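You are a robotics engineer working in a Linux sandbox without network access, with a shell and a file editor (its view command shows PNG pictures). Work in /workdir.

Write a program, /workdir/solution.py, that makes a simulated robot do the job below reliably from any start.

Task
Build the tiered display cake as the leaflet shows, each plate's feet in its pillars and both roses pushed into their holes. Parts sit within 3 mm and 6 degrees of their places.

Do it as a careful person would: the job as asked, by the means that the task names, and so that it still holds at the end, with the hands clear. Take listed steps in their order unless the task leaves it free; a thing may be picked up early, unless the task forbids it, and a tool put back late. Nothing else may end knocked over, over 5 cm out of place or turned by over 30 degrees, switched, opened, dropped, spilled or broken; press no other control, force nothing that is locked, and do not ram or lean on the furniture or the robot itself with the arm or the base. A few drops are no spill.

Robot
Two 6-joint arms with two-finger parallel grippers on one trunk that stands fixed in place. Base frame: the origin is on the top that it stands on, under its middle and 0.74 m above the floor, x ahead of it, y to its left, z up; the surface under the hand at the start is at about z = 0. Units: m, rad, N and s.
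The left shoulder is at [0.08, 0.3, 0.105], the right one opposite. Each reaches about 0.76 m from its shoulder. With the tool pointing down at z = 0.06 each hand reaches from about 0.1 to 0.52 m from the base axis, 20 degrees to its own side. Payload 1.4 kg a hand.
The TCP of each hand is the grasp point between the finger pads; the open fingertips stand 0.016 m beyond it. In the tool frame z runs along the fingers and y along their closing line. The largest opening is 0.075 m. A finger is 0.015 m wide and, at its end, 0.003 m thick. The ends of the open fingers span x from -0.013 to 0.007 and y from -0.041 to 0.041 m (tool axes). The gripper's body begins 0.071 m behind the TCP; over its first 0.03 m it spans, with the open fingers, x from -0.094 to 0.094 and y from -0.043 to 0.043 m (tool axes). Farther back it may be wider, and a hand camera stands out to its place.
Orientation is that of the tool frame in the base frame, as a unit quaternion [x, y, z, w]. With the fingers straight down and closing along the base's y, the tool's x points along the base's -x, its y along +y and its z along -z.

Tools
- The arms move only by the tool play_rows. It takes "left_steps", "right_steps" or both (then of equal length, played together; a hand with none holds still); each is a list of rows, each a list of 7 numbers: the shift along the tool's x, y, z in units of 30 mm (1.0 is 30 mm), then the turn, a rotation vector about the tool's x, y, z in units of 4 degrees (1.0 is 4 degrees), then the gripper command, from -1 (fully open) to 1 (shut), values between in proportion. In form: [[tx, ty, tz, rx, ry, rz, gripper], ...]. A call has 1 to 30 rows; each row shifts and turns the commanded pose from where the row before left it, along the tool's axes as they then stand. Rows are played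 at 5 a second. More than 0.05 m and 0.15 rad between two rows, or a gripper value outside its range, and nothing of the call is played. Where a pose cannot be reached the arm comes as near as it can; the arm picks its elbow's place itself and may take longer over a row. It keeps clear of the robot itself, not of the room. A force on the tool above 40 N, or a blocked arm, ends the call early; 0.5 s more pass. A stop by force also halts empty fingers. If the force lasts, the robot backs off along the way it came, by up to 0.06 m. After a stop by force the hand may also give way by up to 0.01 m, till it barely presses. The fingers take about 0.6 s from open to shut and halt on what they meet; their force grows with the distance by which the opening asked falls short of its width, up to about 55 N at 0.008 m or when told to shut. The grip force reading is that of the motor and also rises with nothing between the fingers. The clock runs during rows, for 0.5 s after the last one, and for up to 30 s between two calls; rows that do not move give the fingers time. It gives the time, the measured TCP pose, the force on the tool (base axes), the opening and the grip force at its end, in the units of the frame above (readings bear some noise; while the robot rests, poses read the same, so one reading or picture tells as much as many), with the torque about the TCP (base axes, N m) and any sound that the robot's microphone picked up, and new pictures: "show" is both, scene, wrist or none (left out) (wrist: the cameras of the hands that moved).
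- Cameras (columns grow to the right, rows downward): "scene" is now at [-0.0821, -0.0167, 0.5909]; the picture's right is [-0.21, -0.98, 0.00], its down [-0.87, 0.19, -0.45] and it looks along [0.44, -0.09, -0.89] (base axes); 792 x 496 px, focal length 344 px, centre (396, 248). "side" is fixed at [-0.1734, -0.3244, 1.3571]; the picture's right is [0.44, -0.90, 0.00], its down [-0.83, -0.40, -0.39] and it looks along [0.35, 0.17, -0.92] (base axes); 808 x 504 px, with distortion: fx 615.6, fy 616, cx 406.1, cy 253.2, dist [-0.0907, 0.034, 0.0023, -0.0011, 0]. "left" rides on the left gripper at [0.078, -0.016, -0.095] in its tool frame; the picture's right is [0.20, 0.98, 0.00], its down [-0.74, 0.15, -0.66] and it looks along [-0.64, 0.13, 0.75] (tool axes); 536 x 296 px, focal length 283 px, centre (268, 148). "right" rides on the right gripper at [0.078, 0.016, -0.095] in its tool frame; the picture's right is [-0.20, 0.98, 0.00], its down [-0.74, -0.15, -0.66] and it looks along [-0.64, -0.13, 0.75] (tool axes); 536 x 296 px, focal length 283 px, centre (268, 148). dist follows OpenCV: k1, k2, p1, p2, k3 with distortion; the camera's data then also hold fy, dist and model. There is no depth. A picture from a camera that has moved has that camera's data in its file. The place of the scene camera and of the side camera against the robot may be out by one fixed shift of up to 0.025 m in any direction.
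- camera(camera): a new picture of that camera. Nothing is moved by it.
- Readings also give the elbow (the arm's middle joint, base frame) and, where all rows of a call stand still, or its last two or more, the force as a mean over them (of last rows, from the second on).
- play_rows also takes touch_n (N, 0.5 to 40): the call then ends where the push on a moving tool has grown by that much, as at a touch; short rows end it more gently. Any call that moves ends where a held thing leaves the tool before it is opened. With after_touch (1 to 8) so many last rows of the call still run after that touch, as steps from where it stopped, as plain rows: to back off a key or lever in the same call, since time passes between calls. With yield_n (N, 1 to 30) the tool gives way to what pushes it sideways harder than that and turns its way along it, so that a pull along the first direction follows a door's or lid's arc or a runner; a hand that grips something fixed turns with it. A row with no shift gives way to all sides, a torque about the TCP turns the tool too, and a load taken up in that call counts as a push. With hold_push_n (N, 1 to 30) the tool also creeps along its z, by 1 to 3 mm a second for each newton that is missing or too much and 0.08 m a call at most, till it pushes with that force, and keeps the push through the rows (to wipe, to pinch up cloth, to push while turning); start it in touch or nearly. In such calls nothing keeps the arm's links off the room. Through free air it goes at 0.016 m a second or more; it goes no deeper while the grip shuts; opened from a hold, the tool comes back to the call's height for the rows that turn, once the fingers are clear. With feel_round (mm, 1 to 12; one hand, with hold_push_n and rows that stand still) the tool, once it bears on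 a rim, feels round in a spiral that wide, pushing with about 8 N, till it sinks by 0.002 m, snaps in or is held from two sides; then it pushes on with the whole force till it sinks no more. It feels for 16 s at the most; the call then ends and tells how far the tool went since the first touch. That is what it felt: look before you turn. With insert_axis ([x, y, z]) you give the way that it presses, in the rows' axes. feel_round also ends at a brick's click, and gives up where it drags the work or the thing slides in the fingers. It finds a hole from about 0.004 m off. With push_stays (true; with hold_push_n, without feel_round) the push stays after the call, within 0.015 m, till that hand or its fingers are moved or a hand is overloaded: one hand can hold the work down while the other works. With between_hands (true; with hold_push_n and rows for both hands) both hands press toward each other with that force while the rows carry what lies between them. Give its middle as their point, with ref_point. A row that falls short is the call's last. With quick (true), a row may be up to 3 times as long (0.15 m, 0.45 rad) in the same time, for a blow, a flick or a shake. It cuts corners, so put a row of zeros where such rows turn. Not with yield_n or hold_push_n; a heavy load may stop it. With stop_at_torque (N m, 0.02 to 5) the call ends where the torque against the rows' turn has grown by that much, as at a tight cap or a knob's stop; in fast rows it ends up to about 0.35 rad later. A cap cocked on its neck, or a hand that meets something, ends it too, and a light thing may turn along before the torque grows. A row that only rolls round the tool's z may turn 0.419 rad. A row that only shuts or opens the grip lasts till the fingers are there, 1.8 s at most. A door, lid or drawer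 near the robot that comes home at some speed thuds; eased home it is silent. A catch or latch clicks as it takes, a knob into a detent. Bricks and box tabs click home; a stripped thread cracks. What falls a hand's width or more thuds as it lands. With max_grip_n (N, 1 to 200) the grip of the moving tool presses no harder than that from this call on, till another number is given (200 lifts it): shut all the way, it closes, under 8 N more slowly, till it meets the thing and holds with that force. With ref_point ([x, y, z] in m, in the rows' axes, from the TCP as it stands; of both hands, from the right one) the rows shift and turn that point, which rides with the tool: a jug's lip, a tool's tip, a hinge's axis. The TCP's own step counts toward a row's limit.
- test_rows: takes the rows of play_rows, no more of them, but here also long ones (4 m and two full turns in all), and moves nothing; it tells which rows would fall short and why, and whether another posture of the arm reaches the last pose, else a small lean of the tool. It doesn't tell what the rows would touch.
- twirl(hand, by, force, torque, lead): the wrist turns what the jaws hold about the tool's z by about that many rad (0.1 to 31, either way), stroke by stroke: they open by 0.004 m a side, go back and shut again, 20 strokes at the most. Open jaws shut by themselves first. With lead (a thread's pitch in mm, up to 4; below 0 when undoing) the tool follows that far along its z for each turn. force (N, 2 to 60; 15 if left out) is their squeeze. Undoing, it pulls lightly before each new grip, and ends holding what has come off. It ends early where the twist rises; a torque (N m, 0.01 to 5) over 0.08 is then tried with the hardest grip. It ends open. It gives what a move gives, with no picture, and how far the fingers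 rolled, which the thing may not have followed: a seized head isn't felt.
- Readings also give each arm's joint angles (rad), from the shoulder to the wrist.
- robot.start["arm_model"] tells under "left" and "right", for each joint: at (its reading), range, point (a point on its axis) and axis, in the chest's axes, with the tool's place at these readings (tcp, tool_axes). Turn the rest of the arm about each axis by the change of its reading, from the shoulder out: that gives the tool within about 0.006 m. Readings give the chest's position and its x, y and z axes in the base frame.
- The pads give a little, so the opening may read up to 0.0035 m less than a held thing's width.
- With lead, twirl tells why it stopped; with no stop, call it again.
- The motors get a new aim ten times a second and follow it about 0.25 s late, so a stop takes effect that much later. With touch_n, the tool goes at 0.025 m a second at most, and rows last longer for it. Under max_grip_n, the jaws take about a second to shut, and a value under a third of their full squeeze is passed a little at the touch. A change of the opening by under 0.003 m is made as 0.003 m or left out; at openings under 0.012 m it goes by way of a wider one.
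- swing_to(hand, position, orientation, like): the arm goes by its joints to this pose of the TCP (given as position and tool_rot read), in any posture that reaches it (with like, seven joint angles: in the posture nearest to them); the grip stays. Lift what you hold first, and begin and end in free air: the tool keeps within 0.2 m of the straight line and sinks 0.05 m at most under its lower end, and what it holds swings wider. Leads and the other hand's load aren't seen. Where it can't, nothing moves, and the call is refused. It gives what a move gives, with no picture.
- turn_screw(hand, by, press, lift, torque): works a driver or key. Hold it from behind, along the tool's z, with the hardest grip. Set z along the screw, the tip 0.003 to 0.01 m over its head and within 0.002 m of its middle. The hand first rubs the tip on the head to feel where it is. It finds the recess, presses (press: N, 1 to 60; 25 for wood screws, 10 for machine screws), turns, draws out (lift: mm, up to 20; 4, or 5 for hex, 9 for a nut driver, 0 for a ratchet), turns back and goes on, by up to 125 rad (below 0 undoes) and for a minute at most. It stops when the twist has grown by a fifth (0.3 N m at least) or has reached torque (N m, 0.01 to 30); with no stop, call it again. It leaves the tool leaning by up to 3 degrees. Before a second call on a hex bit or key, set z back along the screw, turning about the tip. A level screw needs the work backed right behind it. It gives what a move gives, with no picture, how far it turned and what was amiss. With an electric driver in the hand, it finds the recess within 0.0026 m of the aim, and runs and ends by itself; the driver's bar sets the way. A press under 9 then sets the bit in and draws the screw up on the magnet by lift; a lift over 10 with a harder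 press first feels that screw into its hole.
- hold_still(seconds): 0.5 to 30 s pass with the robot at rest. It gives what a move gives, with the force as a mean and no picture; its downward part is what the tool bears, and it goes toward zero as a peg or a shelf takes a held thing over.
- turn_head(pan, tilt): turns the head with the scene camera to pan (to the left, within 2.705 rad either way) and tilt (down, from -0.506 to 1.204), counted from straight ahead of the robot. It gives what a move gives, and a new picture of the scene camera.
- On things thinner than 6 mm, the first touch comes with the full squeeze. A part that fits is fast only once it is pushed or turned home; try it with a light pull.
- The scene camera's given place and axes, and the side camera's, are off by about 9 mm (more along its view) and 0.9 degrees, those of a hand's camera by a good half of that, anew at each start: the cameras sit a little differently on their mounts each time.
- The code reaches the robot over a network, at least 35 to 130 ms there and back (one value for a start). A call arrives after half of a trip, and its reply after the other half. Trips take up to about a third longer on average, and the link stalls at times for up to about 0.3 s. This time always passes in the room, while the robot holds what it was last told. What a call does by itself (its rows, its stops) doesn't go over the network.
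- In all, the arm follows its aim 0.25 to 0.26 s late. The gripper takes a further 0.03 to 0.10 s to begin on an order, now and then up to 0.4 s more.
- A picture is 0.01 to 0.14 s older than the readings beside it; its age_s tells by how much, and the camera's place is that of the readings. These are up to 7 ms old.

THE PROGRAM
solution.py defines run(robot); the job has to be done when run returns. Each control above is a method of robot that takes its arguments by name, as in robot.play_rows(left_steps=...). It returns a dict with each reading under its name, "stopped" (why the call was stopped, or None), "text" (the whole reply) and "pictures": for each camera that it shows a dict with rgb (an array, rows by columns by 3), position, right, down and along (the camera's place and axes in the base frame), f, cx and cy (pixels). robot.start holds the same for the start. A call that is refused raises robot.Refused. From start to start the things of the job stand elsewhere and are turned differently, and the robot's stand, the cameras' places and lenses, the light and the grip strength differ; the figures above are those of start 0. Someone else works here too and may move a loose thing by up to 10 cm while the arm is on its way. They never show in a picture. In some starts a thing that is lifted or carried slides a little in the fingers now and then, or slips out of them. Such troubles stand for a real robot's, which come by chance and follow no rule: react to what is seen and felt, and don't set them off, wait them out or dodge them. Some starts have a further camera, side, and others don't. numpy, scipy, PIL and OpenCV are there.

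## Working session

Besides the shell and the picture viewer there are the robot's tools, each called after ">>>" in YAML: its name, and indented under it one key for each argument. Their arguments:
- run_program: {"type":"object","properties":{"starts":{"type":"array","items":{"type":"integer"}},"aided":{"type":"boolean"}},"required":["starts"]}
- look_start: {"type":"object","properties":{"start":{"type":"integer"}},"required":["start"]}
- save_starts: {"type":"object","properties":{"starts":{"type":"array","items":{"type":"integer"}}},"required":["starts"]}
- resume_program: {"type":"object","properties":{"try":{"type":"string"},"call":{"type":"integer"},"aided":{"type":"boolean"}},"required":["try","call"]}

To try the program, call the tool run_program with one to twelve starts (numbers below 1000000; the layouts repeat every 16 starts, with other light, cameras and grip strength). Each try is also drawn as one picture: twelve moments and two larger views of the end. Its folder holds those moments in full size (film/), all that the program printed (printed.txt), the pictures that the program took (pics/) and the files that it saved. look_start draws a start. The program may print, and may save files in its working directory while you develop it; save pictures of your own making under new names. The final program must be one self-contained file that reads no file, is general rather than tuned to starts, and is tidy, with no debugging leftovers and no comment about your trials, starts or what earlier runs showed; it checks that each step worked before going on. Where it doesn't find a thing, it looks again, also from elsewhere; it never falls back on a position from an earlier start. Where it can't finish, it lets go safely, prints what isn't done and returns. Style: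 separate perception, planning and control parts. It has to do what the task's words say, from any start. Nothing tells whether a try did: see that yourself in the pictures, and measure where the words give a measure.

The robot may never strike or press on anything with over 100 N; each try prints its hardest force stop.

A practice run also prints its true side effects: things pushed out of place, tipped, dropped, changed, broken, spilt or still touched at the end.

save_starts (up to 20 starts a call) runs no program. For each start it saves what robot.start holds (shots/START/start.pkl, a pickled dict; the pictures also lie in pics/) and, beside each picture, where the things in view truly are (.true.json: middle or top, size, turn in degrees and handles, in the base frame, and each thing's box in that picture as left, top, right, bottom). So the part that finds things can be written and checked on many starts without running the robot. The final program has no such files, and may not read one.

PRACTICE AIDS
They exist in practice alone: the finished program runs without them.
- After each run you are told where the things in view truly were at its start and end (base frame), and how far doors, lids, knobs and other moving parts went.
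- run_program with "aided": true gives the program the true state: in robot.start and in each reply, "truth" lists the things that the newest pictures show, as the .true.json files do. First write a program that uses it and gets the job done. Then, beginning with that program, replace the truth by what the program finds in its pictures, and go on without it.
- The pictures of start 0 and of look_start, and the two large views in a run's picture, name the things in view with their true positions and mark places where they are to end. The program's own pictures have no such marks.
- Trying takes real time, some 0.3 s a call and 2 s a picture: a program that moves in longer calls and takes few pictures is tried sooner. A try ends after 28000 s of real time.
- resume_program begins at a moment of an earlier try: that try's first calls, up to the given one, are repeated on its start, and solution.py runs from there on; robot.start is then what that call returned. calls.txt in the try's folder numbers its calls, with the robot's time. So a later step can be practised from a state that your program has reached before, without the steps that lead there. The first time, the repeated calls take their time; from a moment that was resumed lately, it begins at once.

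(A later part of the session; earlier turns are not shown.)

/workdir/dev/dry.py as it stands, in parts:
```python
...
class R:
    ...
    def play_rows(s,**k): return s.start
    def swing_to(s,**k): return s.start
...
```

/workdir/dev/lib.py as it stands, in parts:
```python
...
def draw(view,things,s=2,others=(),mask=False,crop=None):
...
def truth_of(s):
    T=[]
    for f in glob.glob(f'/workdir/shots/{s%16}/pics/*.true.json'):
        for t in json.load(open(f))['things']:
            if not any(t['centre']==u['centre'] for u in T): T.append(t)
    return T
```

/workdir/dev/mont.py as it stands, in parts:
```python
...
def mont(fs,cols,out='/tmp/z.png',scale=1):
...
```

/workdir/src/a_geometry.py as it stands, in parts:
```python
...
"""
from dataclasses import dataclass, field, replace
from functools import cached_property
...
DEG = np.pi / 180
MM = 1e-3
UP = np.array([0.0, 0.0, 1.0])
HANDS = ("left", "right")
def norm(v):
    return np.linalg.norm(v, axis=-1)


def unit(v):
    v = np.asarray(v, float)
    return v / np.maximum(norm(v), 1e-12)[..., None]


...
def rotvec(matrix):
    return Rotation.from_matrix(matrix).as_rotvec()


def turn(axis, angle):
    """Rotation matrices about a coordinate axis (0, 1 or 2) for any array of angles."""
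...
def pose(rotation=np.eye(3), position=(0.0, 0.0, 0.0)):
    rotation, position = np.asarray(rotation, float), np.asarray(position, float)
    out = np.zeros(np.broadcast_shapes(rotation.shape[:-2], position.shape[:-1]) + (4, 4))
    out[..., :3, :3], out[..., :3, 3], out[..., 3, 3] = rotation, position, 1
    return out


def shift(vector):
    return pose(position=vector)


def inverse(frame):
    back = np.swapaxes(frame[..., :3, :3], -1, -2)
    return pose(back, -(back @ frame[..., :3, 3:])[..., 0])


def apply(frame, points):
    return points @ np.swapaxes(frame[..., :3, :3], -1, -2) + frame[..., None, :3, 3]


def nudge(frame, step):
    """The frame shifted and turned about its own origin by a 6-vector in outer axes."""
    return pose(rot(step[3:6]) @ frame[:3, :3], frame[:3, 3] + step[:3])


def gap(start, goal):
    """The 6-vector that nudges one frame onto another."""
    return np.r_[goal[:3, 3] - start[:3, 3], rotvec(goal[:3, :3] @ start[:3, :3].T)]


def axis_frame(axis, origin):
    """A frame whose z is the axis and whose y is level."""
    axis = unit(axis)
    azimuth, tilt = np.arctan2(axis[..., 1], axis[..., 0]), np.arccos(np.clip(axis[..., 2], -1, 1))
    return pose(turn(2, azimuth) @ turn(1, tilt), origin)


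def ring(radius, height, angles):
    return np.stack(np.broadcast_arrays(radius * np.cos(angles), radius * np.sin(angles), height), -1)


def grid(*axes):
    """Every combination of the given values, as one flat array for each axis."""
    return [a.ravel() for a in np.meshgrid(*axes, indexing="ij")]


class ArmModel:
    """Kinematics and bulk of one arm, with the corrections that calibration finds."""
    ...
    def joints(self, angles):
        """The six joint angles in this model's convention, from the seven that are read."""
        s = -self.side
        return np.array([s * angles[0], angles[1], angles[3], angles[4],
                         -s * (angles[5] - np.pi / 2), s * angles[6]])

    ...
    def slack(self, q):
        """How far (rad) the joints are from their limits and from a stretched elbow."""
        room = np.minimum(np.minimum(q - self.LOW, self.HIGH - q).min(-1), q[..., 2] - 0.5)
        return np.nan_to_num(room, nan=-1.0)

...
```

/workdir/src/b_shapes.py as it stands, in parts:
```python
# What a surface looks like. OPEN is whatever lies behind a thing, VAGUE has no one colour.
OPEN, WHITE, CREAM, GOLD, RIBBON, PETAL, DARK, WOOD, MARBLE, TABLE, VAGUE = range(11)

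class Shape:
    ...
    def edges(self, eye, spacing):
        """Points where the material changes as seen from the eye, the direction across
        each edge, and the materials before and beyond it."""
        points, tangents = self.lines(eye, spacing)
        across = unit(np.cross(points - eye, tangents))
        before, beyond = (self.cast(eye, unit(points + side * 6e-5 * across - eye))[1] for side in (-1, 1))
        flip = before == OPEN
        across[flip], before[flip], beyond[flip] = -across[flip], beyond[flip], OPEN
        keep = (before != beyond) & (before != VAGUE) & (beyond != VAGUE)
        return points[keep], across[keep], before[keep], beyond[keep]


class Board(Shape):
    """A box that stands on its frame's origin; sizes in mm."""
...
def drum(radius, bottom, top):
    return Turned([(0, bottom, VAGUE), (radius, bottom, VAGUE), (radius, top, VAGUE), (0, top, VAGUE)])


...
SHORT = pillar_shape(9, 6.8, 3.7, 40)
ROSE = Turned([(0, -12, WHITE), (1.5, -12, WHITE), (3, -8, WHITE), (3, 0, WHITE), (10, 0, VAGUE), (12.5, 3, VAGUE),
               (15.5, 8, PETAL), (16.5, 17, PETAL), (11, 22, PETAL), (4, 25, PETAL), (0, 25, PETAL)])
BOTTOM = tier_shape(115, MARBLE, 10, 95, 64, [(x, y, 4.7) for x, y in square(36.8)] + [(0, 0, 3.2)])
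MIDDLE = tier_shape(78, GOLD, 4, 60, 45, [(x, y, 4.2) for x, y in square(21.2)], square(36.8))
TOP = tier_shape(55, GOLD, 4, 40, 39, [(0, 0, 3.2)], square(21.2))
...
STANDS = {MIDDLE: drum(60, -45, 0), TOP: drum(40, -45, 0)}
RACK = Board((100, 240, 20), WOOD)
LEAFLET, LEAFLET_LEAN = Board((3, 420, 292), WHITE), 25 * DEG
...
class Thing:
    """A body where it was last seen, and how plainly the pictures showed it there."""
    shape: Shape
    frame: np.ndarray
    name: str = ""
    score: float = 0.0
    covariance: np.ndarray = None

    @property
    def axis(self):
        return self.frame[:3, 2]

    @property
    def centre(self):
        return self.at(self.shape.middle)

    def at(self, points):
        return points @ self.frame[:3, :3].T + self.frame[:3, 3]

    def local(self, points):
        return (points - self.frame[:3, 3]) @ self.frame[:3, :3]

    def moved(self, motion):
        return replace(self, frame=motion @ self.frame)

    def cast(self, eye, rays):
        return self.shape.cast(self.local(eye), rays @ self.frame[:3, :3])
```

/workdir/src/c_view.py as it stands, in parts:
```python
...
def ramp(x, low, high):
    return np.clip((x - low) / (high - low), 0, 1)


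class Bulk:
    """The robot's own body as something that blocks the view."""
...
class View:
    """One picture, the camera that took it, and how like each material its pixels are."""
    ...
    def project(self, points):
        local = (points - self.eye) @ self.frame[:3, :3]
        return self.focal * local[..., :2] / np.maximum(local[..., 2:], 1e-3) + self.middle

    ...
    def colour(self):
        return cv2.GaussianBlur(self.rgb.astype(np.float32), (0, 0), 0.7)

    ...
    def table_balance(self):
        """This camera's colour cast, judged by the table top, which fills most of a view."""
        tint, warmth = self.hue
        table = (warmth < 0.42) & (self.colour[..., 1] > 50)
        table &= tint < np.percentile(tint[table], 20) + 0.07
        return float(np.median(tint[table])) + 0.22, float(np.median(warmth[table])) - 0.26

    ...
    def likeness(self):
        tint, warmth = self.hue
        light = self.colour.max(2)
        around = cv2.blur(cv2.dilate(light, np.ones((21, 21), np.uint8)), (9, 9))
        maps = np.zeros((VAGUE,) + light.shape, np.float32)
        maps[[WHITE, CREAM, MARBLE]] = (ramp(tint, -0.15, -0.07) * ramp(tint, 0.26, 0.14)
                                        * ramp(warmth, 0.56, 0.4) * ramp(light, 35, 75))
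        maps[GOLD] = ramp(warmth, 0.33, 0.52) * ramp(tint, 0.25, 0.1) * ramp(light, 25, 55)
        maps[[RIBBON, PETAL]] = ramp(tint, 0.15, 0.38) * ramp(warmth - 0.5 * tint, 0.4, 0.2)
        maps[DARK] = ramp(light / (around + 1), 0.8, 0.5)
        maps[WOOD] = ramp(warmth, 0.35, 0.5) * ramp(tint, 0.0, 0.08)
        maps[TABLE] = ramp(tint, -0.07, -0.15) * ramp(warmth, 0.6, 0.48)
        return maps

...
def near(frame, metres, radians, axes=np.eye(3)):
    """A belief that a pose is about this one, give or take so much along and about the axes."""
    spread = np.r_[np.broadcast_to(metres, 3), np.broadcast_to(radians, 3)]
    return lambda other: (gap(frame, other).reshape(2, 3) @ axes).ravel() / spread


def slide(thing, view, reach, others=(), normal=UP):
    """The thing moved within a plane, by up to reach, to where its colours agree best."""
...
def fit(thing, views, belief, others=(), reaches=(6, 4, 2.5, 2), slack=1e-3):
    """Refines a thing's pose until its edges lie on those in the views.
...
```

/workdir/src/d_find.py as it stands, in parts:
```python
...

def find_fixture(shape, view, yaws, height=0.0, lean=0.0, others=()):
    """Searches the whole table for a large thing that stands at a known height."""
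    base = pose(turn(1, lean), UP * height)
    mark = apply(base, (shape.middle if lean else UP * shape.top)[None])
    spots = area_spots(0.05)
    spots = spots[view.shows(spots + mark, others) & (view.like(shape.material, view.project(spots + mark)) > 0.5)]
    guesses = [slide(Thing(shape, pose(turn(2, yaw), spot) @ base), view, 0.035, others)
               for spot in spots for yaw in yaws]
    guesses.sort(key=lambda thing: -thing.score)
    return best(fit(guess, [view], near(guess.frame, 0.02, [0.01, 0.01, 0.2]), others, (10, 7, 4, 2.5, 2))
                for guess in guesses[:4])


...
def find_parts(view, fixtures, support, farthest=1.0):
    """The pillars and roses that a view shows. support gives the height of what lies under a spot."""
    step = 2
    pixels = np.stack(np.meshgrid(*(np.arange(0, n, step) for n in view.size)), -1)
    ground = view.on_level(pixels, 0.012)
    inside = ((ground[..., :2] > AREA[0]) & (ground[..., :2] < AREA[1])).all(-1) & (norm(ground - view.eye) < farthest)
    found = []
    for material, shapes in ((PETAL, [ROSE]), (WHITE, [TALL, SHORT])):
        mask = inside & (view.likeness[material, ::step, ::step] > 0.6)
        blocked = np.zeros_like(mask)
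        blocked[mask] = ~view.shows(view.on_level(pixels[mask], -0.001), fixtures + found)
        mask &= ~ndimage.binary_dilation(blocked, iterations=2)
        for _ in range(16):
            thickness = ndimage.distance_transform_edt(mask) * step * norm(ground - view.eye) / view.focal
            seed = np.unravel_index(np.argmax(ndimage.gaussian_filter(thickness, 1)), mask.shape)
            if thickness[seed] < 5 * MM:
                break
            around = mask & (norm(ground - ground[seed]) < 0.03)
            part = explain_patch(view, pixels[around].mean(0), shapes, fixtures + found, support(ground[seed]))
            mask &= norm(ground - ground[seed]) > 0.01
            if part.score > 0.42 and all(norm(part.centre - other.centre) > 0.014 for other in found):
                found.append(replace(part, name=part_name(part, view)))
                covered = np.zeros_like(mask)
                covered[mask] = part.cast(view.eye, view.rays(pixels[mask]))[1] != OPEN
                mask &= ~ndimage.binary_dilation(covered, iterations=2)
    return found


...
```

View /tmp/z.png

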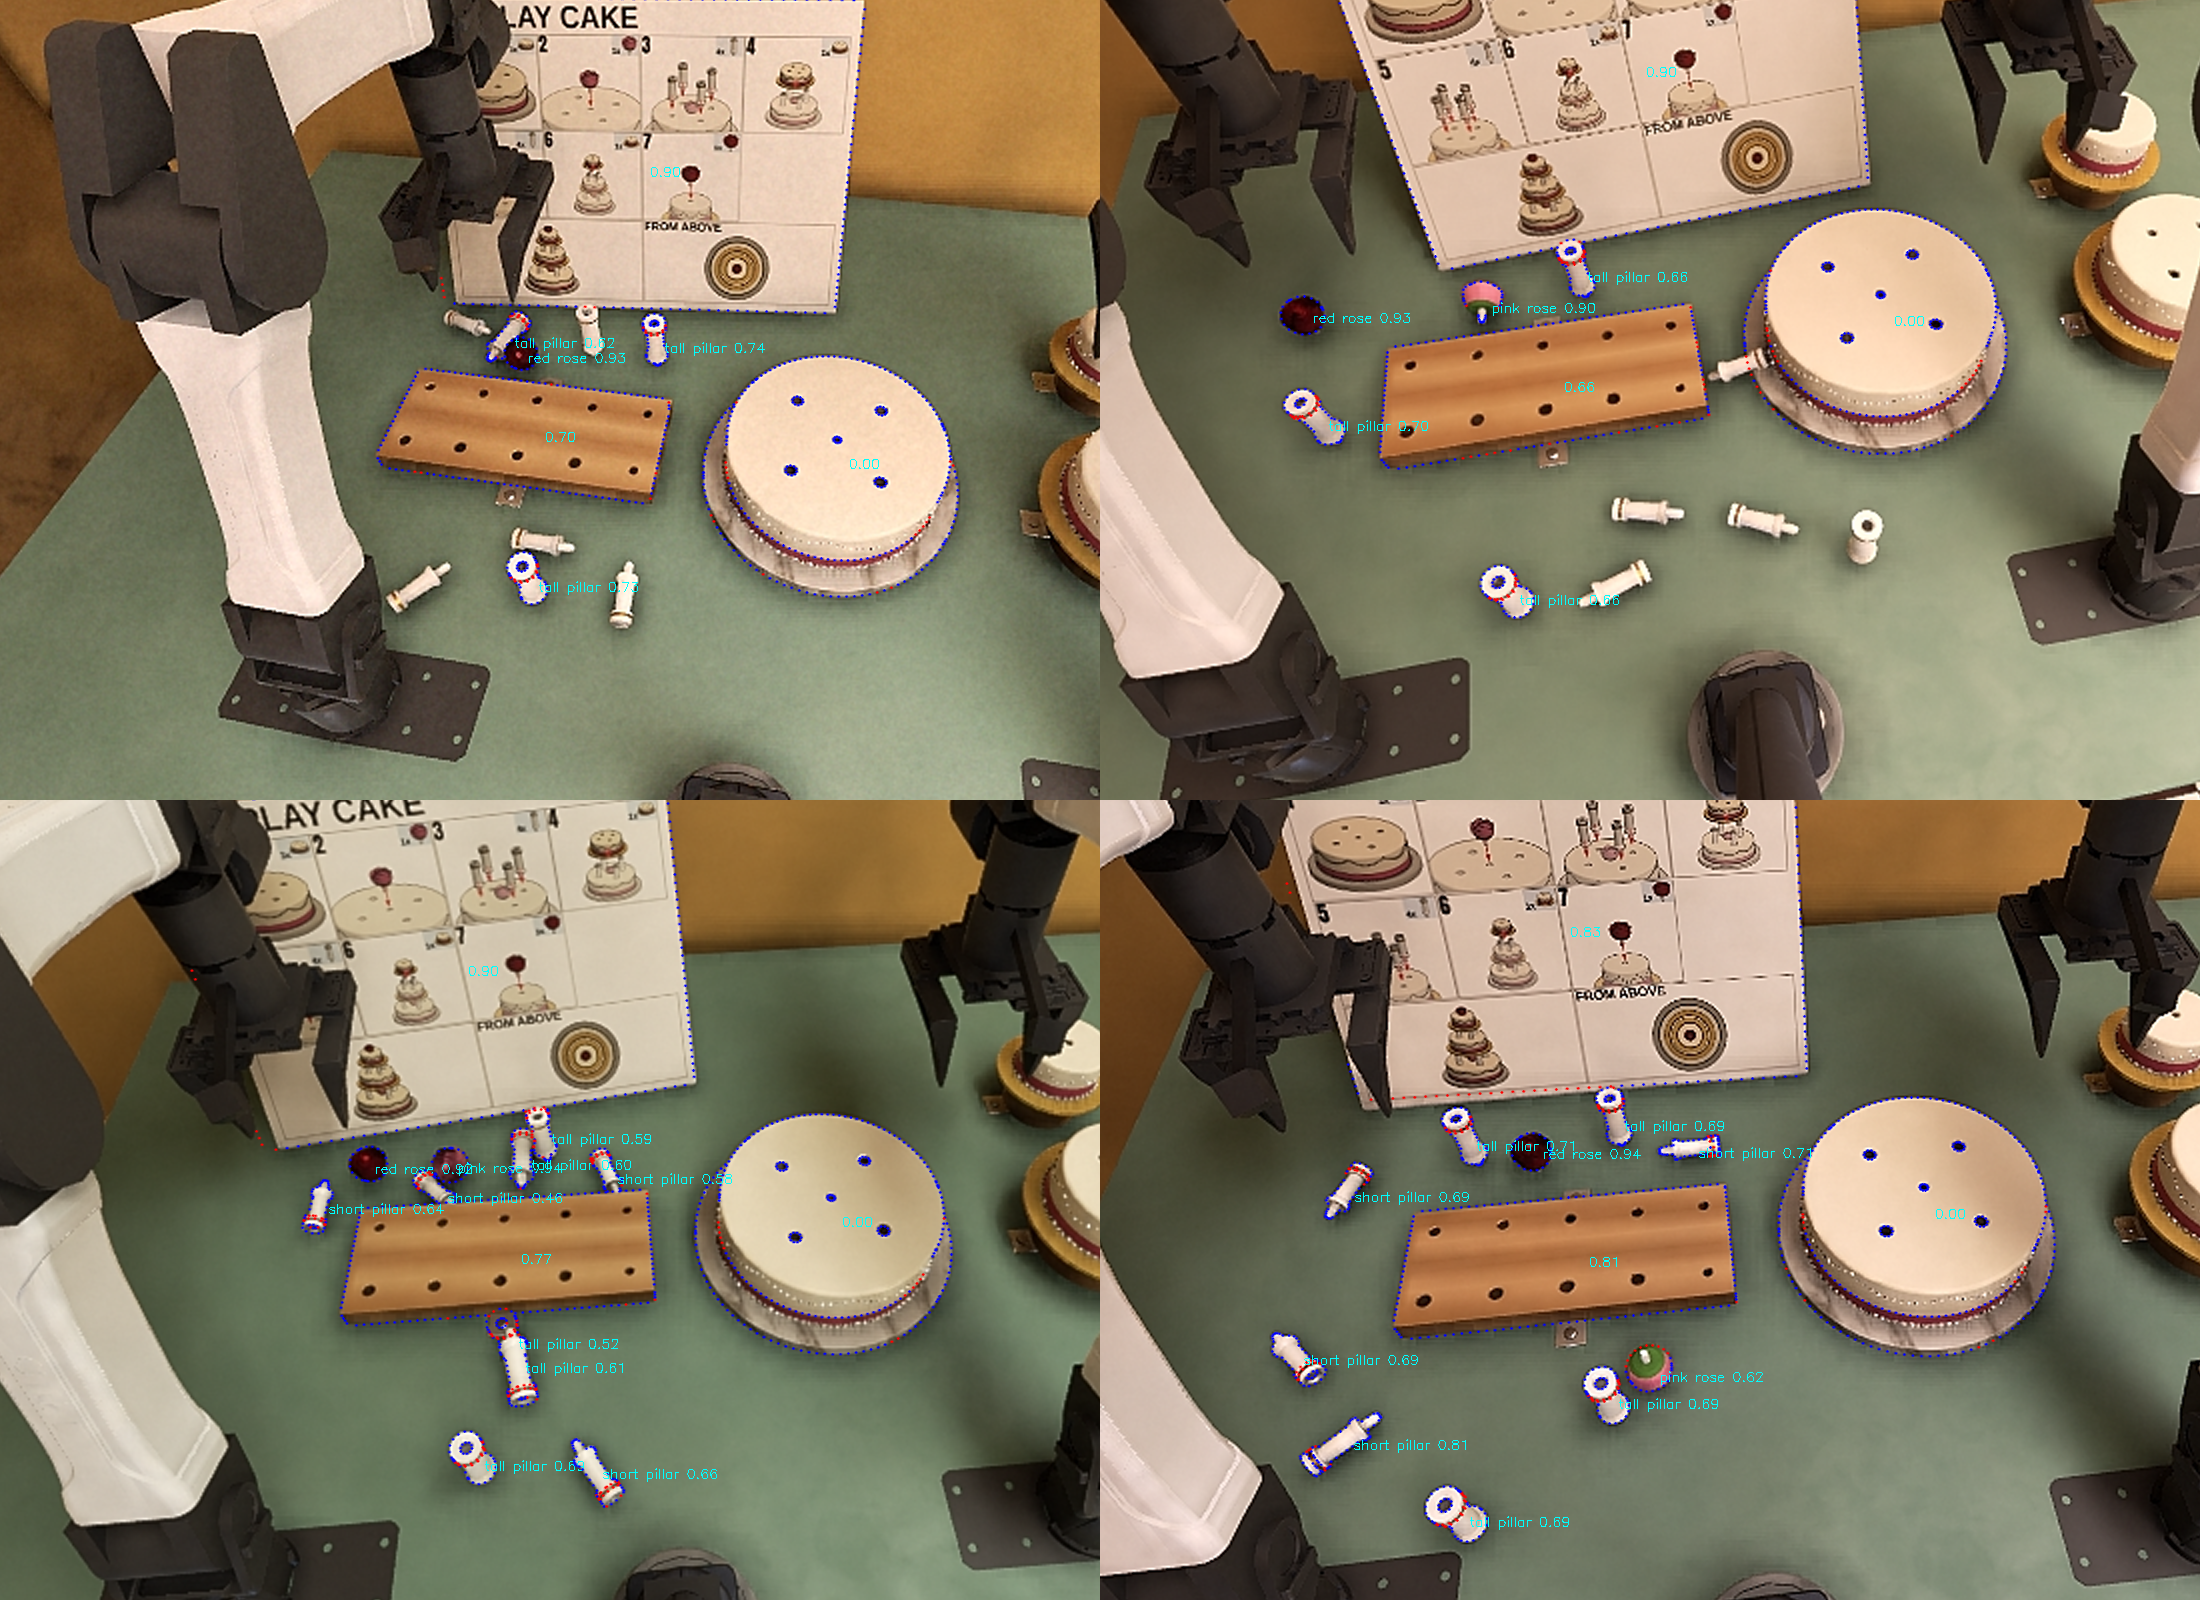

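```bash
cd /workdir; python3 - <<'E'
s=open('src/b_shapes.py').read()
s=s.replace("OPEN, WHITE, CREAM, GOLD, RIBBON, PETAL, DARK, WOOD, MARBLE, TABLE, VAGUE = range(11)","OPEN, WHITE, CREAM, GOLD, RIBBON, PETAL, LEAF, DARK, WOOD, MARBLE, VAGUE = range(11)")
s=s.replace("(10, 0, VAGUE), (12.5, 3, VAGUE)","(10, 0, LEAF), (12.5, 3, LEAF)").replace("Board((100, 240, 20)","Board((106, 258, 22)")
s=s.replace("& (beyond != VAGUE)\n","& (beyond != VAGUE) & ((before != LEAF) | (beyond != OPEN))\n")
open('src/b_shapes.py','w').write(s)
s=open('src/c_view.py').read()
s=s.replace('''        maps[[WHITE, CREAM, MARBLE]] = (ramp(tint, -0.15, -0.07) * ramp(tint, 0.26, 0.14)
                                        * ramp(warmth, 0.56, 0.4) * ramp(light, 35, 75))
''','''        pale = ramp(tint, -0.15, -0.07) * ramp(tint, 0.26, 0.14) * ramp(warmth, 0.56, 0.4) * ramp(light, 35, 75)
        maps[[WHITE, CREAM, MARBLE]] = np.maximum(pale, ramp(self.colour.min(2), 175, 205))
''')
s=s.replace("        maps[TABLE] = ramp(tint, -0.07, -0.15) * ramp(warmth, 0.6, 0.48)\n","        maps[LEAF] = (1 - maps[PETAL]) * (1 - maps[WHITE])\n")
open('src/c_view.py','w').write(s)
s=open('src/d_find.py').read()
s=s.replace("near(guess.frame, 0.02, [0.01, 0.01, 0.2])","near(guess.frame, [0.02, 0.02, unsure], [unsure, unsure, 0.2])").replace("lean=0.0, others=()):","lean=0.0, others=(), unsure=0.001):").replace("< 5 * MM:","< 4 * MM:")
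open('src/d_find.py','w').write(s)
E
cat > src/e_calibrate.py <<'E'


def fingertips(width):
    return np.array([(0.004, side * (width / 2 + 0.0012), 0.011) for side in (1, -1)])


def find_fingertips(views, model, width):
    """The pixels of both fingertips: the ends of what is dark in most of a hand's pictures."""
    zoom, camera = 4, views[0].placed(model.mount)
    dark = cv2.resize(np.median([view.likeness[DARK] for view in views], 0), None, fx=zoom, fy=zoom) > 0.5
    pixels = (np.stack(np.meshgrid(*map(np.arange, dark.shape[::-1])), -1) + 0.5) / zoom - 0.5
    expected = camera.project(fingertips(width))
    across = unit(expected[0] - expected[1])
    upward, tips = np.array([across[1], -across[0]]), []
    for guess in expected:
        labels, count = ndimage.label(dark & (norm(pixels - guess) < 50))
        if not count:
            return None
        finger = pixels[labels == 1 + np.argmax(np.bincount(labels.ravel())[1:])]
        height = finger @ upward
        tips.append(finger[height > height.max() - 2].mean(0) + upward)
    return np.array(tips)


class Calibration:
    """Finds each arm's joint offsets and camera mount from its pictures of the bottom tier."""

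    SPREAD = np.r_[[8 * MM] * 3, [0.7 * DEG] * 3, DEG * np.array([1, 1, 1, 3, 2, 2]), [5 * MM] * 3, [0.6 * DEG] * 3]

    def __init__(self, models, cake):
        self.models, self.first_guess, self.cake = models, cake, cake
        self.mounts = [model.mount for model in models]
        self.sightings = {model: [] for model in models}
        self.tips = {}
        self.values = np.zeros(3 + len(models) * len(self.SPREAD))

    def add(self, model, q, view, cake):
        to_camera = np.kron(np.eye(2), view.frame[:3, :3].T)
        covariance = to_camera @ cake.covariance @ to_camera.T + np.diag(np.repeat([0.4 * MM, 0.1 * DEG], 3) ** 2)
        self.sightings[model].append((q, inverse(view.frame) @ cake.frame, np.linalg.inv(np.linalg.cholesky(covariance))))

    def errors(self, values):
        """Applies the values to the models, and tells how badly they then explain what was seen."""
        self.cake = replace(self.cake, frame=nudge(self.first_guess.frame, np.r_[0.03 * values[:2], 0, 0, 0, 0.03 * values[2]]))
        errors = []
        for model, mount, x in zip(self.models, self.mounts, values[3:].reshape(len(self.models), -1) * self.SPREAD):
            model.base, model.offsets, model.mount = nudge(model.nominal_base, x[:6]), x[6:12], nudge(mount, x[12:])
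            if self.sightings[model]:
                q, seen, scale = map(np.array, zip(*self.sightings[model]))
                expected = inverse(model.tool(q) @ model.mount) @ self.cake.frame
                errors += list(np.einsum("nij,nj->ni", scale, gap(seen, expected)))
            if model in self.tips:
                view, width, pixels = self.tips[model]
                errors += list((view.placed(model.mount).project(fingertips(width)) - pixels) / 0.7)
        return np.r_[values, 3 * np.arcsinh(np.concatenate(errors) / 3)]

    def solve(self):
        self.values = least_squares(self.errors, self.values, ftol=1e-4).x
        return float(np.sqrt(np.mean(self.errors(self.values)[len(self.values):] ** 2)))
E
python3 - <<'E'
s=open('/workdir/src/a_geometry.py').read()
s=s.replace('''    return np.r_[goal[:3, 3] - start[:3, 3], rotvec(goal[:3, :3] @ start[:3, :3].T)]''','''    turned = rotvec(goal[..., :3, :3] @ np.swapaxes(start[..., :3, :3], -1, -2))
    return np.concatenate([goal[..., :3, 3] - start[..., :3, 3], turned], -1)''')
s=s.replace("from dataclasses import","from copy import copy\nfrom dataclasses import")
open('/workdir/src/a_geometry.py','w').write(s)
s=open('/workdir/src/c_view.py').read()
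s=s.replace('''    @property
    def eye(self):''','''    def placed(self, frame):
        view = copy(self)
        view.frame = frame
        return view

    @property
    def eye(self):''')
open('/workdir/src/c_view.py','w').write(s)
E
cat > src/f_space.py <<'E'


# ======================================================================================
# Planning
# ======================================================================================

WIDEST = 0.075
POLE = [Thing(drum(50, 0, 75), shift([0.0, 0.0, 0.0])), Thing(drum(30, 0, 600), shift([-0.02, 0.0, 0.0])),
        Thing(drum(110, 500, 700), shift([-0.06, 0.0, 0.0]))]
ARM_PLATES = [Thing(Board((76, 200, 6), VAGUE), shift([0.05, y, 0.0])) for y in (0.3, -0.3)]


class Space:
    """All that one arm, with a given opening and load, has to keep clear of."""

    # The gap wanted at close work by the base, upper arm, forearm, wrist, hand, fingers and load.
    WANTED = MM * np.array([1, 15, 15, 15, 12, 5, 5])
    FARTHEST = 0.68

    def __init__(self, model, things, other_arm, width=WIDEST, load=None, floor=0.0):
        self.model, self.things, self.other_arm = model, list(things) + POLE + ARM_PLATES, other_arm
        self.width, self.load, self.floor = width, load, floor
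        self.radii, self.group = model.radii, model.group
        if load:
            self.radii = np.r_[self.radii, load.shape.spheres[1]]
            self.group = np.r_[self.group, np.full(len(load.shape.spheres[1]), 6)]

    def spheres(self, q):
        centres = self.model.spheres(q, self.width)
        if not self.load:
            return centres
        return np.concatenate([centres, apply(self.model.tool(q), self.load.at(self.load.shape.spheres[0]))], -2)

    def gaps(self, q):
        """For each posture, the gap between each sphere of the arm and what is nearest to it."""
        centres = self.spheres(np.atleast_2d(q))
        gaps = np.minimum(centres[..., 2] - np.where(self.group > 1, self.floor, 0), self.FARTHEST - centres[..., 0])
        for thing in self.things:
            close = ((centres - thing.centre) ** 2).sum(-1) < (thing.shape.reach + self.radii + 0.03) ** 2
            if close.any():
                gaps[close] = np.minimum(gaps[close], thing.shape.distance(thing.local(centres[close])))
        own = self.group < 2
        for which, others, radii in [(self.group > 2, centres[:, own], self.radii[own]),
                                     *([(self.group > 0, *self.other_arm)] if self.other_arm else [])]:
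            gaps[:, which] = np.minimum(gaps[:, which], (distances(centres[:, which], others) - radii).min(-1))
        return np.where(self.group > 0, gaps - self.radii, 1.0)

    def room(self, q, wanted=None):
        """For each posture, the tightest gap as a share of the gap wanted; below 0 if out of reach."""
        q = np.atleast_2d(q)
        wanted = self.WANTED[self.group] if wanted is None else wanted
        room = np.full(len(q), -9.0)
        usable = np.flatnonzero(self.model.slack(q) > 0.03)
        for first in range(0, len(usable), 200):
            some = usable[first:first + 200]
            room[some] = (self.gaps(q[some]) / wanted).min(1)
        return room

    def route(self, start, goal, margin=0.022):
        """Corners of a way through joint space that stays clear, or None (RRT-connect)."""
        ends = np.array([start, goal])
        end_gaps, end_centres = self.gaps(ends), self.spheres(ends)

        def free(a, b):
            q = np.linspace(a, b, 2 + int(np.abs(b - a).max() / 0.035))
            eased = end_gaps[:, None] - 2 * MM + 0.1 * norm(self.spheres(q) - end_centres[:, None])
            return (self.gaps(q) >= np.minimum(eased.min(0), margin)).all()

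        if free(start, goal):
            return [goal]
        random, trees = np.random.default_rng(0), [[[start]], [[goal]]]
        for attempt in range(1500):
            grown, other = trees[attempt % 2], trees[1 - attempt % 2]
            target = np.clip(start + random.random() * (goal - start) + random.normal(0, 0.3 + attempt / 500, 6),
                             self.model.LOW + [0.1, 0.1, 0.6, 0.1, 0.1, 0.1], self.model.HIGH - 0.1)
            branch = min(grown, key=lambda way: norm(way[-1] - target))
            corner = branch[-1] + (target - branch[-1]) * min(1.0, random.uniform(0.1, 0.7) / norm(target - branch[-1]))
            if not free(branch[-1], corner):
                continue
            grown.append(branch + [corner])
            rest = min(other, key=lambda way: norm(way[-1] - corner))
            if free(corner, rest[-1]):
                way = (grown[-1] + rest[::-1])[::1 if attempt % 2 == 0 else -1]
                corners, at = [], 0
                while at < len(way) - 1:
                    at = next(n for n in range(len(way) - 1, at, -1) if n == at + 1 or free(way[at], way[n]))
                    corners.append(way[at])
                return corners
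        return None


def distances(a, b):
    """Distances between all points of a and all points of b."""
    squares = (a ** 2).sum(-1)[..., None] + (b ** 2).sum(-1)[..., None, :] - 2 * a @ np.swapaxes(b, -1, -2)
    return np.sqrt(np.maximum(squares, 0))


def effort(q, start):
    return norm((q - start) * [1, 1, 1, 0.6, 0.6, 0.4])


def viewpoints(space, target, ranges, elevations, margin=0.025):
    """Postures in which the hand's camera has the target ahead of the fingers, and its poses there."""
    azimuth, elevation, distance, roll = grid(np.arange(0, 360, 20) * DEG, np.array(elevations) * DEG, ranges,
                                              np.arange(0, 360, 30) * DEG)
    outward = ring(np.cos(elevation), np.sin(elevation), azimuth)
    cameras = axis_frame(-outward, target + distance[:, None] * outward) @ pose(turn(2, roll) @ turn(0, -9 * DEG))
    q = space.model.solve(cameras @ inverse(space.model.mount))
    good = (space.room(q, margin) > 1) & (space.model.slack(q) > 0.08)
    return q[good], cameras[good]


def varied(postures, count, start):
    """Some postures that differ as much as they can, in an order that keeps the ways short."""
    chosen = [postures[np.argmin(effort(postures, start))]]
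    while len(chosen) < min(count, len(postures)):
        chosen.append(postures[np.argmax(effort(postures[:, None], np.array(chosen)).min(1))])
    while chosen:
        start = chosen.pop(int(np.argmin(effort(np.array(chosen), start))))
        yield start
E
cat > src/h_control.py <<'E'


# ======================================================================================
# Control
# ======================================================================================

class Setback(Exception):
    """A step did not go as planned; the job looks again and tries anew."""


class Arm:
    """Moves one arm through rows, and corrects the lag of its soft joints by the readings."""

    BACKLASH = DEG * np.array([0.2, 0.45, 0.35, 0.4, 0.5, 0.4])

    def __init__(self, rig, hand):
        self.rig, self.hand, self.model = rig, hand, ArmModel(hand)
        self.model.mount = inverse(self.read_pose) @ picture_frame(rig.robot.start["pictures"][hand])
        self.aim, self.heading = self.q, np.zeros(6)
        self.opening = self.width
        self.load = None

    def read(self, name):
        return np.array(self.rig.reading[f"{self.hand}_{name}"])

    @property
    def read_pose(self):
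        return pose(Rotation.from_quat(self.read("tool_rot")).as_matrix(), self.read("position"))

    @property
    def q(self):
        q = self.model.solve(self.read_pose, nominal=True)
        return q if np.isfinite(q).all() else self.model.joints(self.read("joint angles"))

    @property
    def tool(self):
        return self.model.tool(self.q)

    @property
    def width(self):
        return float(self.read("width"))

    @property
    def held(self):
        return self.load.moved(self.tool)

    def anchor(self):
        """Makes the robot's commanded pose and this arm's idea of it one and the same."""
        self.aim = self.q
        try:
            self.rig.reading = self.rig.robot.swing_to(
                hand=self.hand, position=self.read("position").tolist(), orientation=self.read("tool_rot").tolist(),
                like=self.read("joint angles").tolist())
        except self.rig.robot.Refused:
            pass

    def play(self, corners, pace=0.01, rest=0, **options):
        """Goes through the joint corners at up to pace metres a row, and then rests for some rows."""
        aims = [self.aim]
        for corner in corners:
            steps = gap(*(self.model.tool(np.linspace(aims[-1], corner, 21))[part] for part in (np.s_[:-1], np.s_[1:])))
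            length = 20 * max(norm(steps[:, :3]).max(), norm(steps[:, 3:]).max() / 4)
            change = corner - aims[-1]
            self.heading = np.where(np.abs(change) > 1e-4, np.sign(change), self.heading)
            aims += list(np.linspace(aims[-1], corner, 2 + int(length / pace))[1:])
        aims += [aims[-1]] * rest
        tools = self.model.tool(np.array(aims), nominal=True)
        steps = gap(np.eye(4), inverse(tools[:-1]) @ tools[1:]) / np.repeat([0.03, 4 * DEG], 3)
        rows = np.c_[steps, np.full(len(steps), np.clip(1 - 2 * self.opening / WIDEST, -1, 1))].round(9)
        for first in range(0, len(rows), 30):
            self.rig.reading = self.rig.robot.play_rows(**{f"{self.hand}_steps": rows[first:first + 30].tolist()}, **options)
            stopped = self.rig.reading["stopped"]
            if stopped:
                self.anchor()
                raise Setback(f"the {self.hand} arm was stopped: {stopped}")
        self.aim = aims[-1]

    def travel(self, space, goal, pace=0.03):
        corners = space.route(self.q, goal) or space.route(self.q, goal, margin=0.008)
        if not corners:
            raise Setback(f"the {self.hand} arm has no clear way")
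        eased = []
        for start, end in zip([self.aim] + corners, corners):
            share = min(0.3, 0.03 / max(np.abs(end - start).max(), 1e-6))
            eased += [start + k * (end - start) for k in (share, 1 - 2 * share, 1 - 0.5 * share, 1)]
        self.play(eased, pace, rest=1)

    def glide(self, goal, pace=0.008, **options):
        """Moves the tool along a straight line, keeping the lead that the command has on it."""
        start = self.tool
        way = gap(start, goal)
        count = 1 + int(max(norm(way[:3]), norm(way[3:]) / 4) / pace)
        q = self.model.solve(np.array([nudge(start, way * n / count) for n in range(1, count + 1)]))
        if not (self.model.slack(q) > -0.02).all():
            raise Setback(f"a straight move of the {self.hand} arm leaves its reach")
        self.play(q + np.clip(self.aim - self.q, -0.02, 0.02), 1.2 * pace, **options)

    def settle(self, goal, tolerance=0.4 * MM, point=np.zeros(3)):
        """Corrects the command until the tool, and above all a point on it, rests at the goal."""
        q = self.model.solve(goal)
        for _ in range(5):
            miss = gap(self.tool @ shift(point), goal @ shift(point))
            if not tolerance < max(norm(miss[:3]), norm(miss[3:]) / 20) < 0.02:
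                break
            change = np.where(np.abs(q - self.q) > 0.03 * DEG, q - self.q, 0)
            self.play([self.aim + change - self.heading * self.BACKLASH * (change * self.heading < 0)], rest=1)

    def reach(self, goal, pace=0.008, **settling):
        self.glide(goal, pace)
        self.settle(goal, **settling)

    def open(self, width=WIDEST):
        self.opening, self.load = width, None
        if abs(self.width - width) > 2 * MM:
            self.play([], rest=2, max_grip_n=200)

    def grip(self, force):
        self.opening = 0.0
        self.play([], rest=4, max_grip_n=force)
        return self.width

    def feel(self):
        self.play([], rest=3)
        return self.read("mean force")


def picture_frame(picture):
    axes = np.c_[picture["right"], picture["down"], picture["along"]]
    return pose(Rotation.from_matrix(axes).as_matrix(), picture["position"])


class Rig:
    """The robot: its two arms and its cameras."""

    def __init__(self, robot):
        self.robot, self.reading = robot, robot.start
        self.left, self.right = self.arms = [Arm(self, hand) for hand in HANDS]
        self.balances = {name: View(robot.start["pictures"][name], None, None).table_balance()
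                         for name in HANDS + ("scene",)}

    def other(self, arm):
        return self.right if arm is self.left else self.left

    def look(self, arm=None):
        """A new view from an arm's camera, or from the head's."""
        name = arm.hand if arm else "scene"
        picture = self.robot.camera(camera=name)["pictures"][name]
        frame = arm.tool @ arm.model.mount if arm else picture_frame(picture)
        return View(picture, frame, Bulk([(a.model, a.q, a.width) for a in self.arms]), self.balances[name])
E
cat > src/i_scene.py <<'E'


# ======================================================================================
# The job
# ======================================================================================

class Bench:
    """Keeps track of what is where, by looking with the cameras."""

    def __init__(self, rig):
        self.rig = rig
        self.tiers = {}
        self.furniture = {}
        self.loose, self.seated = [], []
        self.floor = 0.1

    @property
    def fixtures(self):
        return list(self.tiers.values()) + list(self.furniture.values()) + self.seated

    @property
    def things(self):
        return self.fixtures + self.loose

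    def besides(self, *ignored):
        return [thing for thing in self.things if thing not in ignored]

    def space(self, arm, ignored=(), alone=False, **changes):
        other = self.rig.other(arm)
        beside = Space(other.model, [], None, other.width, other.load)
        settings = dict(width=arm.width, load=arm.load, floor=self.floor) | changes
        return Space(arm.model, self.besides(*ignored), None if alone else (beside.spheres(other.q), beside.radii),
                     **settings)

    def go(self, arm, q, ignored=()):
        heavy = arm.load and arm.load.shape in STANDS
        arm.travel(self.space(arm, ignored), q, 0.012 if heavy else 0.03)

    def park(self, arm):
        side = arm.model.side
        q = arm.model.solve(pose(turn(2, 0.3 * side) @ turn(1, 135 * DEG), [0.25, 0.38 * side, 0.27]), nominal=True)
        if effort(arm.q, q) > 0.05:
            self.go(arm, q)

    def overview(self):
        """Finds the bottom tier, the leaflet and the rack in a picture from the head."""
        view = self.rig.look()
        seen = find_fixture(BOTTOM, view, np.arange(-45, 45, 15) * DEG, unsure=0.012)
        if not seen or seen.score < 0.5:
            raise Setback("the bottom tier is not in sight")
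        level = pose(turn(2, np.arctan2(seen.frame[1, 0], seen.frame[0, 0])), seen.frame[:3, 3] * [1, 1, 0])
        cake = self.tiers.setdefault(BOTTOM, replace(seen, frame=level, name="bottom tier"))
        view.frame = cake.frame @ inverse(seen.frame) @ view.frame
        for shape, yaws, lean in ((LEAFLET, range(-30, 31, 6), LEAFLET_LEAN), (RACK, range(-90, 90, 10), 0)):
            found = find_fixture(shape, view, np.array(yaws) * DEG, lean=lean, others=[cake])
            if found and found.score > 0.4:
                self.furniture[shape] = found
        return view

    def calibrate(self):
        calibration = Calibration([arm.model for arm in self.rig.arms], self.tiers[BOTTOM])
        for arm in self.rig.arms:
            postures, _ = viewpoints(self.space(arm), self.tiers[BOTTOM].at(UP * BOTTOM.top), (0.2, 0.26, 0.32),
                                     (40, 55, 70, 85), margin=0.04)
            views = []
            for q in varied(postures[arm.model.slack(postures) > 0.15], 10, arm.q):
                self.go(arm, q)
                views.append(self.rig.look(arm))
                guess = slide(self.tiers[BOTTOM], views[-1], 0.06 if len(calibration.sightings[arm.model]) < 3 else 0.02)
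                seen = fit(guess, views[-1:], near(guess.frame, 0.02, 0.06), reaches=(12, 8, 5, 3, 2))
                if seen.score > 0.6:
                    calibration.add(arm.model, arm.q, views[-1], seen)
                    tips = find_fingertips(views, arm.model, arm.width) if len(views) in (4, 5, 9, 10) else None
                    if tips is not None:
                        calibration.tips[arm.model] = views[-1], arm.width, tips
                    misfit = calibration.solve()
                    self.tiers[BOTTOM] = calibration.cake
                note("cal", arm.hand, guess.score, seen.score, misfit, view=views[-1], things=[seen])  #D
            self.park(arm)
            if len(calibration.sightings[arm.model]) < 6 or misfit > 2.5:
                raise Setback(f"the {arm.hand} camera's pictures of the bottom tier do not agree")
        note("calibrated", calibration.values, self.tiers[BOTTOM].frame[:3, 3])  #D
E
cat > dev/dbg.py <<'E'

import pickle, time, traceback, os, re
np.set_printoptions(precision=4, suppress=True, linewidth=220)
_N = [0]; RIG = []; TRUTH = []
def _fmt(a):
    if isinstance(a, (float, np.floating)): return '%.4g' % a
    if isinstance(a, Thing): return '<%s %s tilt %.1f az %.0f s %.2f>' % (a.name, a.centre, np.degrees(np.arccos(np.clip(a.axis[2], -1, 1))), np.degrees(np.arctan2(a.axis[1], a.axis[0])), a.score)
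    if isinstance(a, list): return '[' + ' '.join(map(_fmt, a)) + ']'
    return str(a)
SHAPES = lambda: {k: v for k, v in globals().items() if isinstance(v, Shape)} | {'S0': STANDS[MIDDLE], 'S1': STANDS[TOP]}
def _pack(t): return (next((k for k, v in SHAPES().items() if v is t.shape), None), t.frame, t.name, t.score)
def note(*a, view=None, things=(), others=()):
    tag = ''
    for v in ([] if view is None else view if isinstance(view, list) else [view]):
        _N[0] += 1; tag += ' #%d' % _N[0]
        with open('views.pkl', 'ab') as f:
            pickle.dump(dict(n=_N[0], tag=str(a[0]), call=v.call, cam=v.cam, frame=v.frame, f=v.focal, middle=v.middle, balance=v.balance, bulk=v.bulk.__dict__, truth=v.truth, things=[_pack(t) for t in things if t], others=[_pack(t) for t in others]), f)
    with open('log.txt', 'a') as f: print('c%d' % RIG[0].calls, *map(_fmt, a), tag, file=f)
class Counted:
    def __init__(s, robot): s.r = robot; s.calls = 0; s.start = robot.start; s.Refused = robot.Refused; s.truth = robot.start.get('truth'); RIG[:] = [s]
    def __getattr__(s, n):
        def call(**k):
            s.calls += 1; o = getattr(s.r, n)(**k); s.last = o
            if n == 'camera': s.truth = o.get('truth')
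            extra = [l for l in o['text'].split('\n') if re.search(r'sound|click|thud|short|keeps clear|crack', l) and 'pillar' not in l]
            if o.get('stopped') or extra: note('!!', n, o.get('stopped'), extra)
            return o
        return call
_look = Rig.look
def look(self, arm=None):
    v = _look(self, arm); v.call = RIG[0].calls; v.cam = arm.hand if arm else 'scene'; v.truth = RIG[0].truth; return v
Rig.look = look
def true_near(p):
    T = RIG[0].truth or []
    t = min(T, key=lambda t: norm(p - np.array(t['centre'])), default=None)
    return t and 'TRUE %s %s tilt %s yaw %s' % (t['name'], t['centre'], t['tilt'], t['yaw'])
E
cat > dev/build.py <<'E'
import glob,sys,re
src=''.join(open(f).read() for f in sorted(glob.glob('/workdir/src/*.py')))
if sys.argv[1:]==['final']:
    src=''.join(l for l in src.splitlines(True) if not l.rstrip().endswith('#D'))
else:
    src+=open('/workdir/dev/dbg.py').read()+''.join(open(f).read() for f in sys.argv[1:])+'''
_run=run
def run(robot):
    t=time.process_time()
    try: _run(Counted(robot))
    except Exception: note(traceback.format_exc()); print(traceback.format_exc()[-600:])
    note('cpu',time.process_time()-t)
'''
compile(src,'solution.py','exec'); open('/workdir/solution.py','w').write(src); print(len(src.splitlines()),'lines')
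E
cat >> dev/lib.py <<'E'
SH={k:v for k,v in list(globals().items()) if isinstance(v,Shape)}|{'S0':STANDS[MIDDLE],'S1':STANDS[TOP]}
def note(*a,**k): pass
def true_near(p): return ''
def rundir(r): return sorted(glob.glob(f'/workdir/runs/*{r}'))[-1]
def records(r):
    d=rundir(r); out={}
    with open(d+'/views.pkl','rb') as f:
        while True:
            try: x=pickle.load(f); x['dir']=d; out[x['n']]=x
            except EOFError: return out
def unpack(L): return [Thing(SH[k],f,n,s) for k,f,n,s in L if k]
def recview(x):
    b=Bulk.__new__(Bulk); b.__dict__.update(x['bulk'])
    rgb=cv2.imread(f"{x['dir']}/pics/{x['call']:03d}_{x['cam']}.png")[...,::-1].copy()
    return View(dict(rgb=rgb,f=x['f'],cx=x['middle'][0]+.5,cy=x['middle'][1]+.5),x['frame'],b,x['balance'])
E
cat > dev/show.py <<'E'
exec(open('/workdir/dev/lib.py').read())
a=[x for x in sys.argv[2:] if '=' not in x]; o=dict(x.split('=') for x in sys.argv[2:] if '=' in x)
R=records(sys.argv[1]); ims=[]
for n in a:
    for k in ([int(n)] if n.isdigit() else [k for k in R if R[k]['tag']==n]):
        x=R[k]; im=draw(recview(x),[] if 'raw' in o else unpack(x['things']),int(o.get('s',2)),unpack(x['others']),'mask' in o,int(o.get('crop',0))); cv2.putText(im,f"{k} {x['tag']} {x['cam']}",(3,14),0,.5,(255,255,0)); ims.append(im)
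mont(ims,int(o.get('cols',2)),scale=float(o.get('z',1)))
E
cat > dev/x1.py <<'E'

def run(robot):
    rig=Rig(robot); b=Bench(rig)
    for arm in rig.arms: arm.anchor()
    b.overview()
    for arm in rig.arms: b.park(arm)
    b.calibrate()
    v=b.overview(); note('over',b.things,view=v,things=b.things)
    b.floor=0
    # touch the cake top with closed fingers
    for arm in rig.arms:
        arm.open(0.0)
        p=b.furniture[RACK].at(np.array([0,0,.022])) if arm is rig.left else np.array([.2,-.52,0])
        for p in ([p,np.array([.25,.42,0])] if arm is rig.left else [p]):
            az=np.arctan2(p[1]-.3*arm.model.side,p[0]-.06)
            M=lambda z:pose(turn(2,az)@turn(1,(180-5)*DEG),p+UP*z)
            b.floor=.1; b.go(arm,arm.model.solve(M(.13))); b.floor=0; arm.reach(M(.025)); f0=arm.feel(); lead=arm.aim-arm.q
            for z in np.arange(.021,.002,-.002):
                arm.play([arm.model.solve(M(z))+lead],rest=3); note(arm.hand,z,arm.tool[:3,3]-p,arm.read('mean force')-f0)
            note('touch',view=rig.look(arm))
            arm.glide(M(.13),.02)
        b.park(arm)
E
python3 dev/build.py dev/x1.py; python3 - <<'E'
exec(open('/workdir/dev/lib.py').read())
for s in (10,11):
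    print([(t['name'][:5],t['centre'][:2],t['tilt']) for t in truth_of(s)])
E
```

```text
1192 lines
[('middl', [0.29, -0.3], 0), ('top c', [0.455, -0.305], 0), ('tall ', [0.103, 0.061], 0), ('short', [0.154, 0.433], 91), ('tall ', [0.408, 0.108], 91), ('short', [0.203, 0.266], 91), ('tall ', [0.247, 0.08], 91), ('short', [0.231, 0.144], 91), ('tall ', [0.398, 0.38], 0), ('short', [0.316, 0.41], 91), ('pink ', [0.42, 0.166], 0), ('red s', [0.175, 0.161], 0), ('leafl', [0.561, 0.204], 0), ('botto', [0.31, -0.05], 0)]
[('middl', [0.29, -0.3], 0), ('top c', [0.455, -0.305], 0), ('tall ', [0.424, 0.193], 0), ('short', [0.479, 0.415], 91), ('tall ', [0.396, 0.136], 0), ('short', [0.164, 0.08], 91), ('tall ', [0.189, 0.405], 0), ('short', [0.363, 0.448], 91), ('tall ', [0.234, 0.269], 0), ('short', [0.39, 0.265], 91), ('pink ', [0.419, 0.328], 0), ('red s', [0.134, 0.002], 0), ('leafl', [0.582, 0.143], 0), ('botto', [0.31, -0.05], 0)]
```

```bash
cd /workdir; sed -i 's/\[.25,.42,0\]/[.27,.5,0]/' dev/x1.py; python3 dev/build.py dev/x1.py
```

```text
1192 lines
```

>>> run_program:
  starts: [10]
  aided: true

```text
start 10: the program ran to its end; ended at 204 s after 106 calls; force stops 0; side effects: none; picture: runs/007_start10/film.png
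truly, at the start (base frame, m): middle cake tier middle [0.29, -0.3, 0.063], turned -90.0 degrees; top cake tier middle [0.455, -0.305, 0.06], turned -90.0 degrees; tall pillar middle [0.103, 0.061, 0.032], turned -42.0 degrees; short pillar middle [0.154, 0.433, 0.009], turned 15.0 degrees; tall pillar middle [0.408, 0.108, 0.011], turned -92.0 degrees; short pillar middle [0.203, 0.266, 0.009], turned 4.0 degrees; tall pillar middle [0.247, 0.08, 0.011], turned 126.0 degrees; short pillar middle [0.231, 0.144, 0.009], turned -39.0 degrees; tall pillar middle [0.398, 0.38, 0.032], turned -130.0 degrees; short pillar middle [0.316, 0.41, 0.009], turned -170.0 degrees; pink sugar rose middle [0.42, 0.166, 0.019], turned 85.0 degrees; red sugar rose middle [0.175, 0.161, 0.019], turned 126.0 degrees; leaflet middle [0.561, 0.204, 0.133], turned -89.0 degrees; bottom cake tier middle [0.31, -0.05, 0.032], turned -90.0 degrees
truly, at the end (base frame, m): middle cake tier middle [0.29, -0.3, 0.063], turned -90.0 degrees; top cake tier middle [0.455, -0.305, 0.06], turned -90.0 degrees; tall pillar middle [0.103, 0.061, 0.032], turned -42.0 degrees; short pillar middle [0.154, 0.433, 0.009], turned 15.0 degrees; tall pillar middle [0.408, 0.108, 0.011], turned -92.0 degrees; short pillar middle [0.203, 0.266, 0.009], turned 4.0 degrees; tall pillar middle [0.247, 0.08, 0.011], turned 126.0 degrees; short pillar middle [0.231, 0.144, 0.009], turned -39.0 degrees; tall pillar middle [0.398, 0.38, 0.032], turned -130.0 degrees; short pillar middle [0.316, 0.41, 0.009], turned -170.0 degrees; pink sugar rose middle [0.42, 0.166, 0.019], turned 85.0 degrees; red sugar rose middle [0.175, 0.161, 0.019], turned 126.0 degrees; leaflet middle [0.561, 0.204, 0.133], turned -89.0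 degrees; bottom cake tier middle [0.31, -0.05, 0.032], turned -90.0 degrees
```

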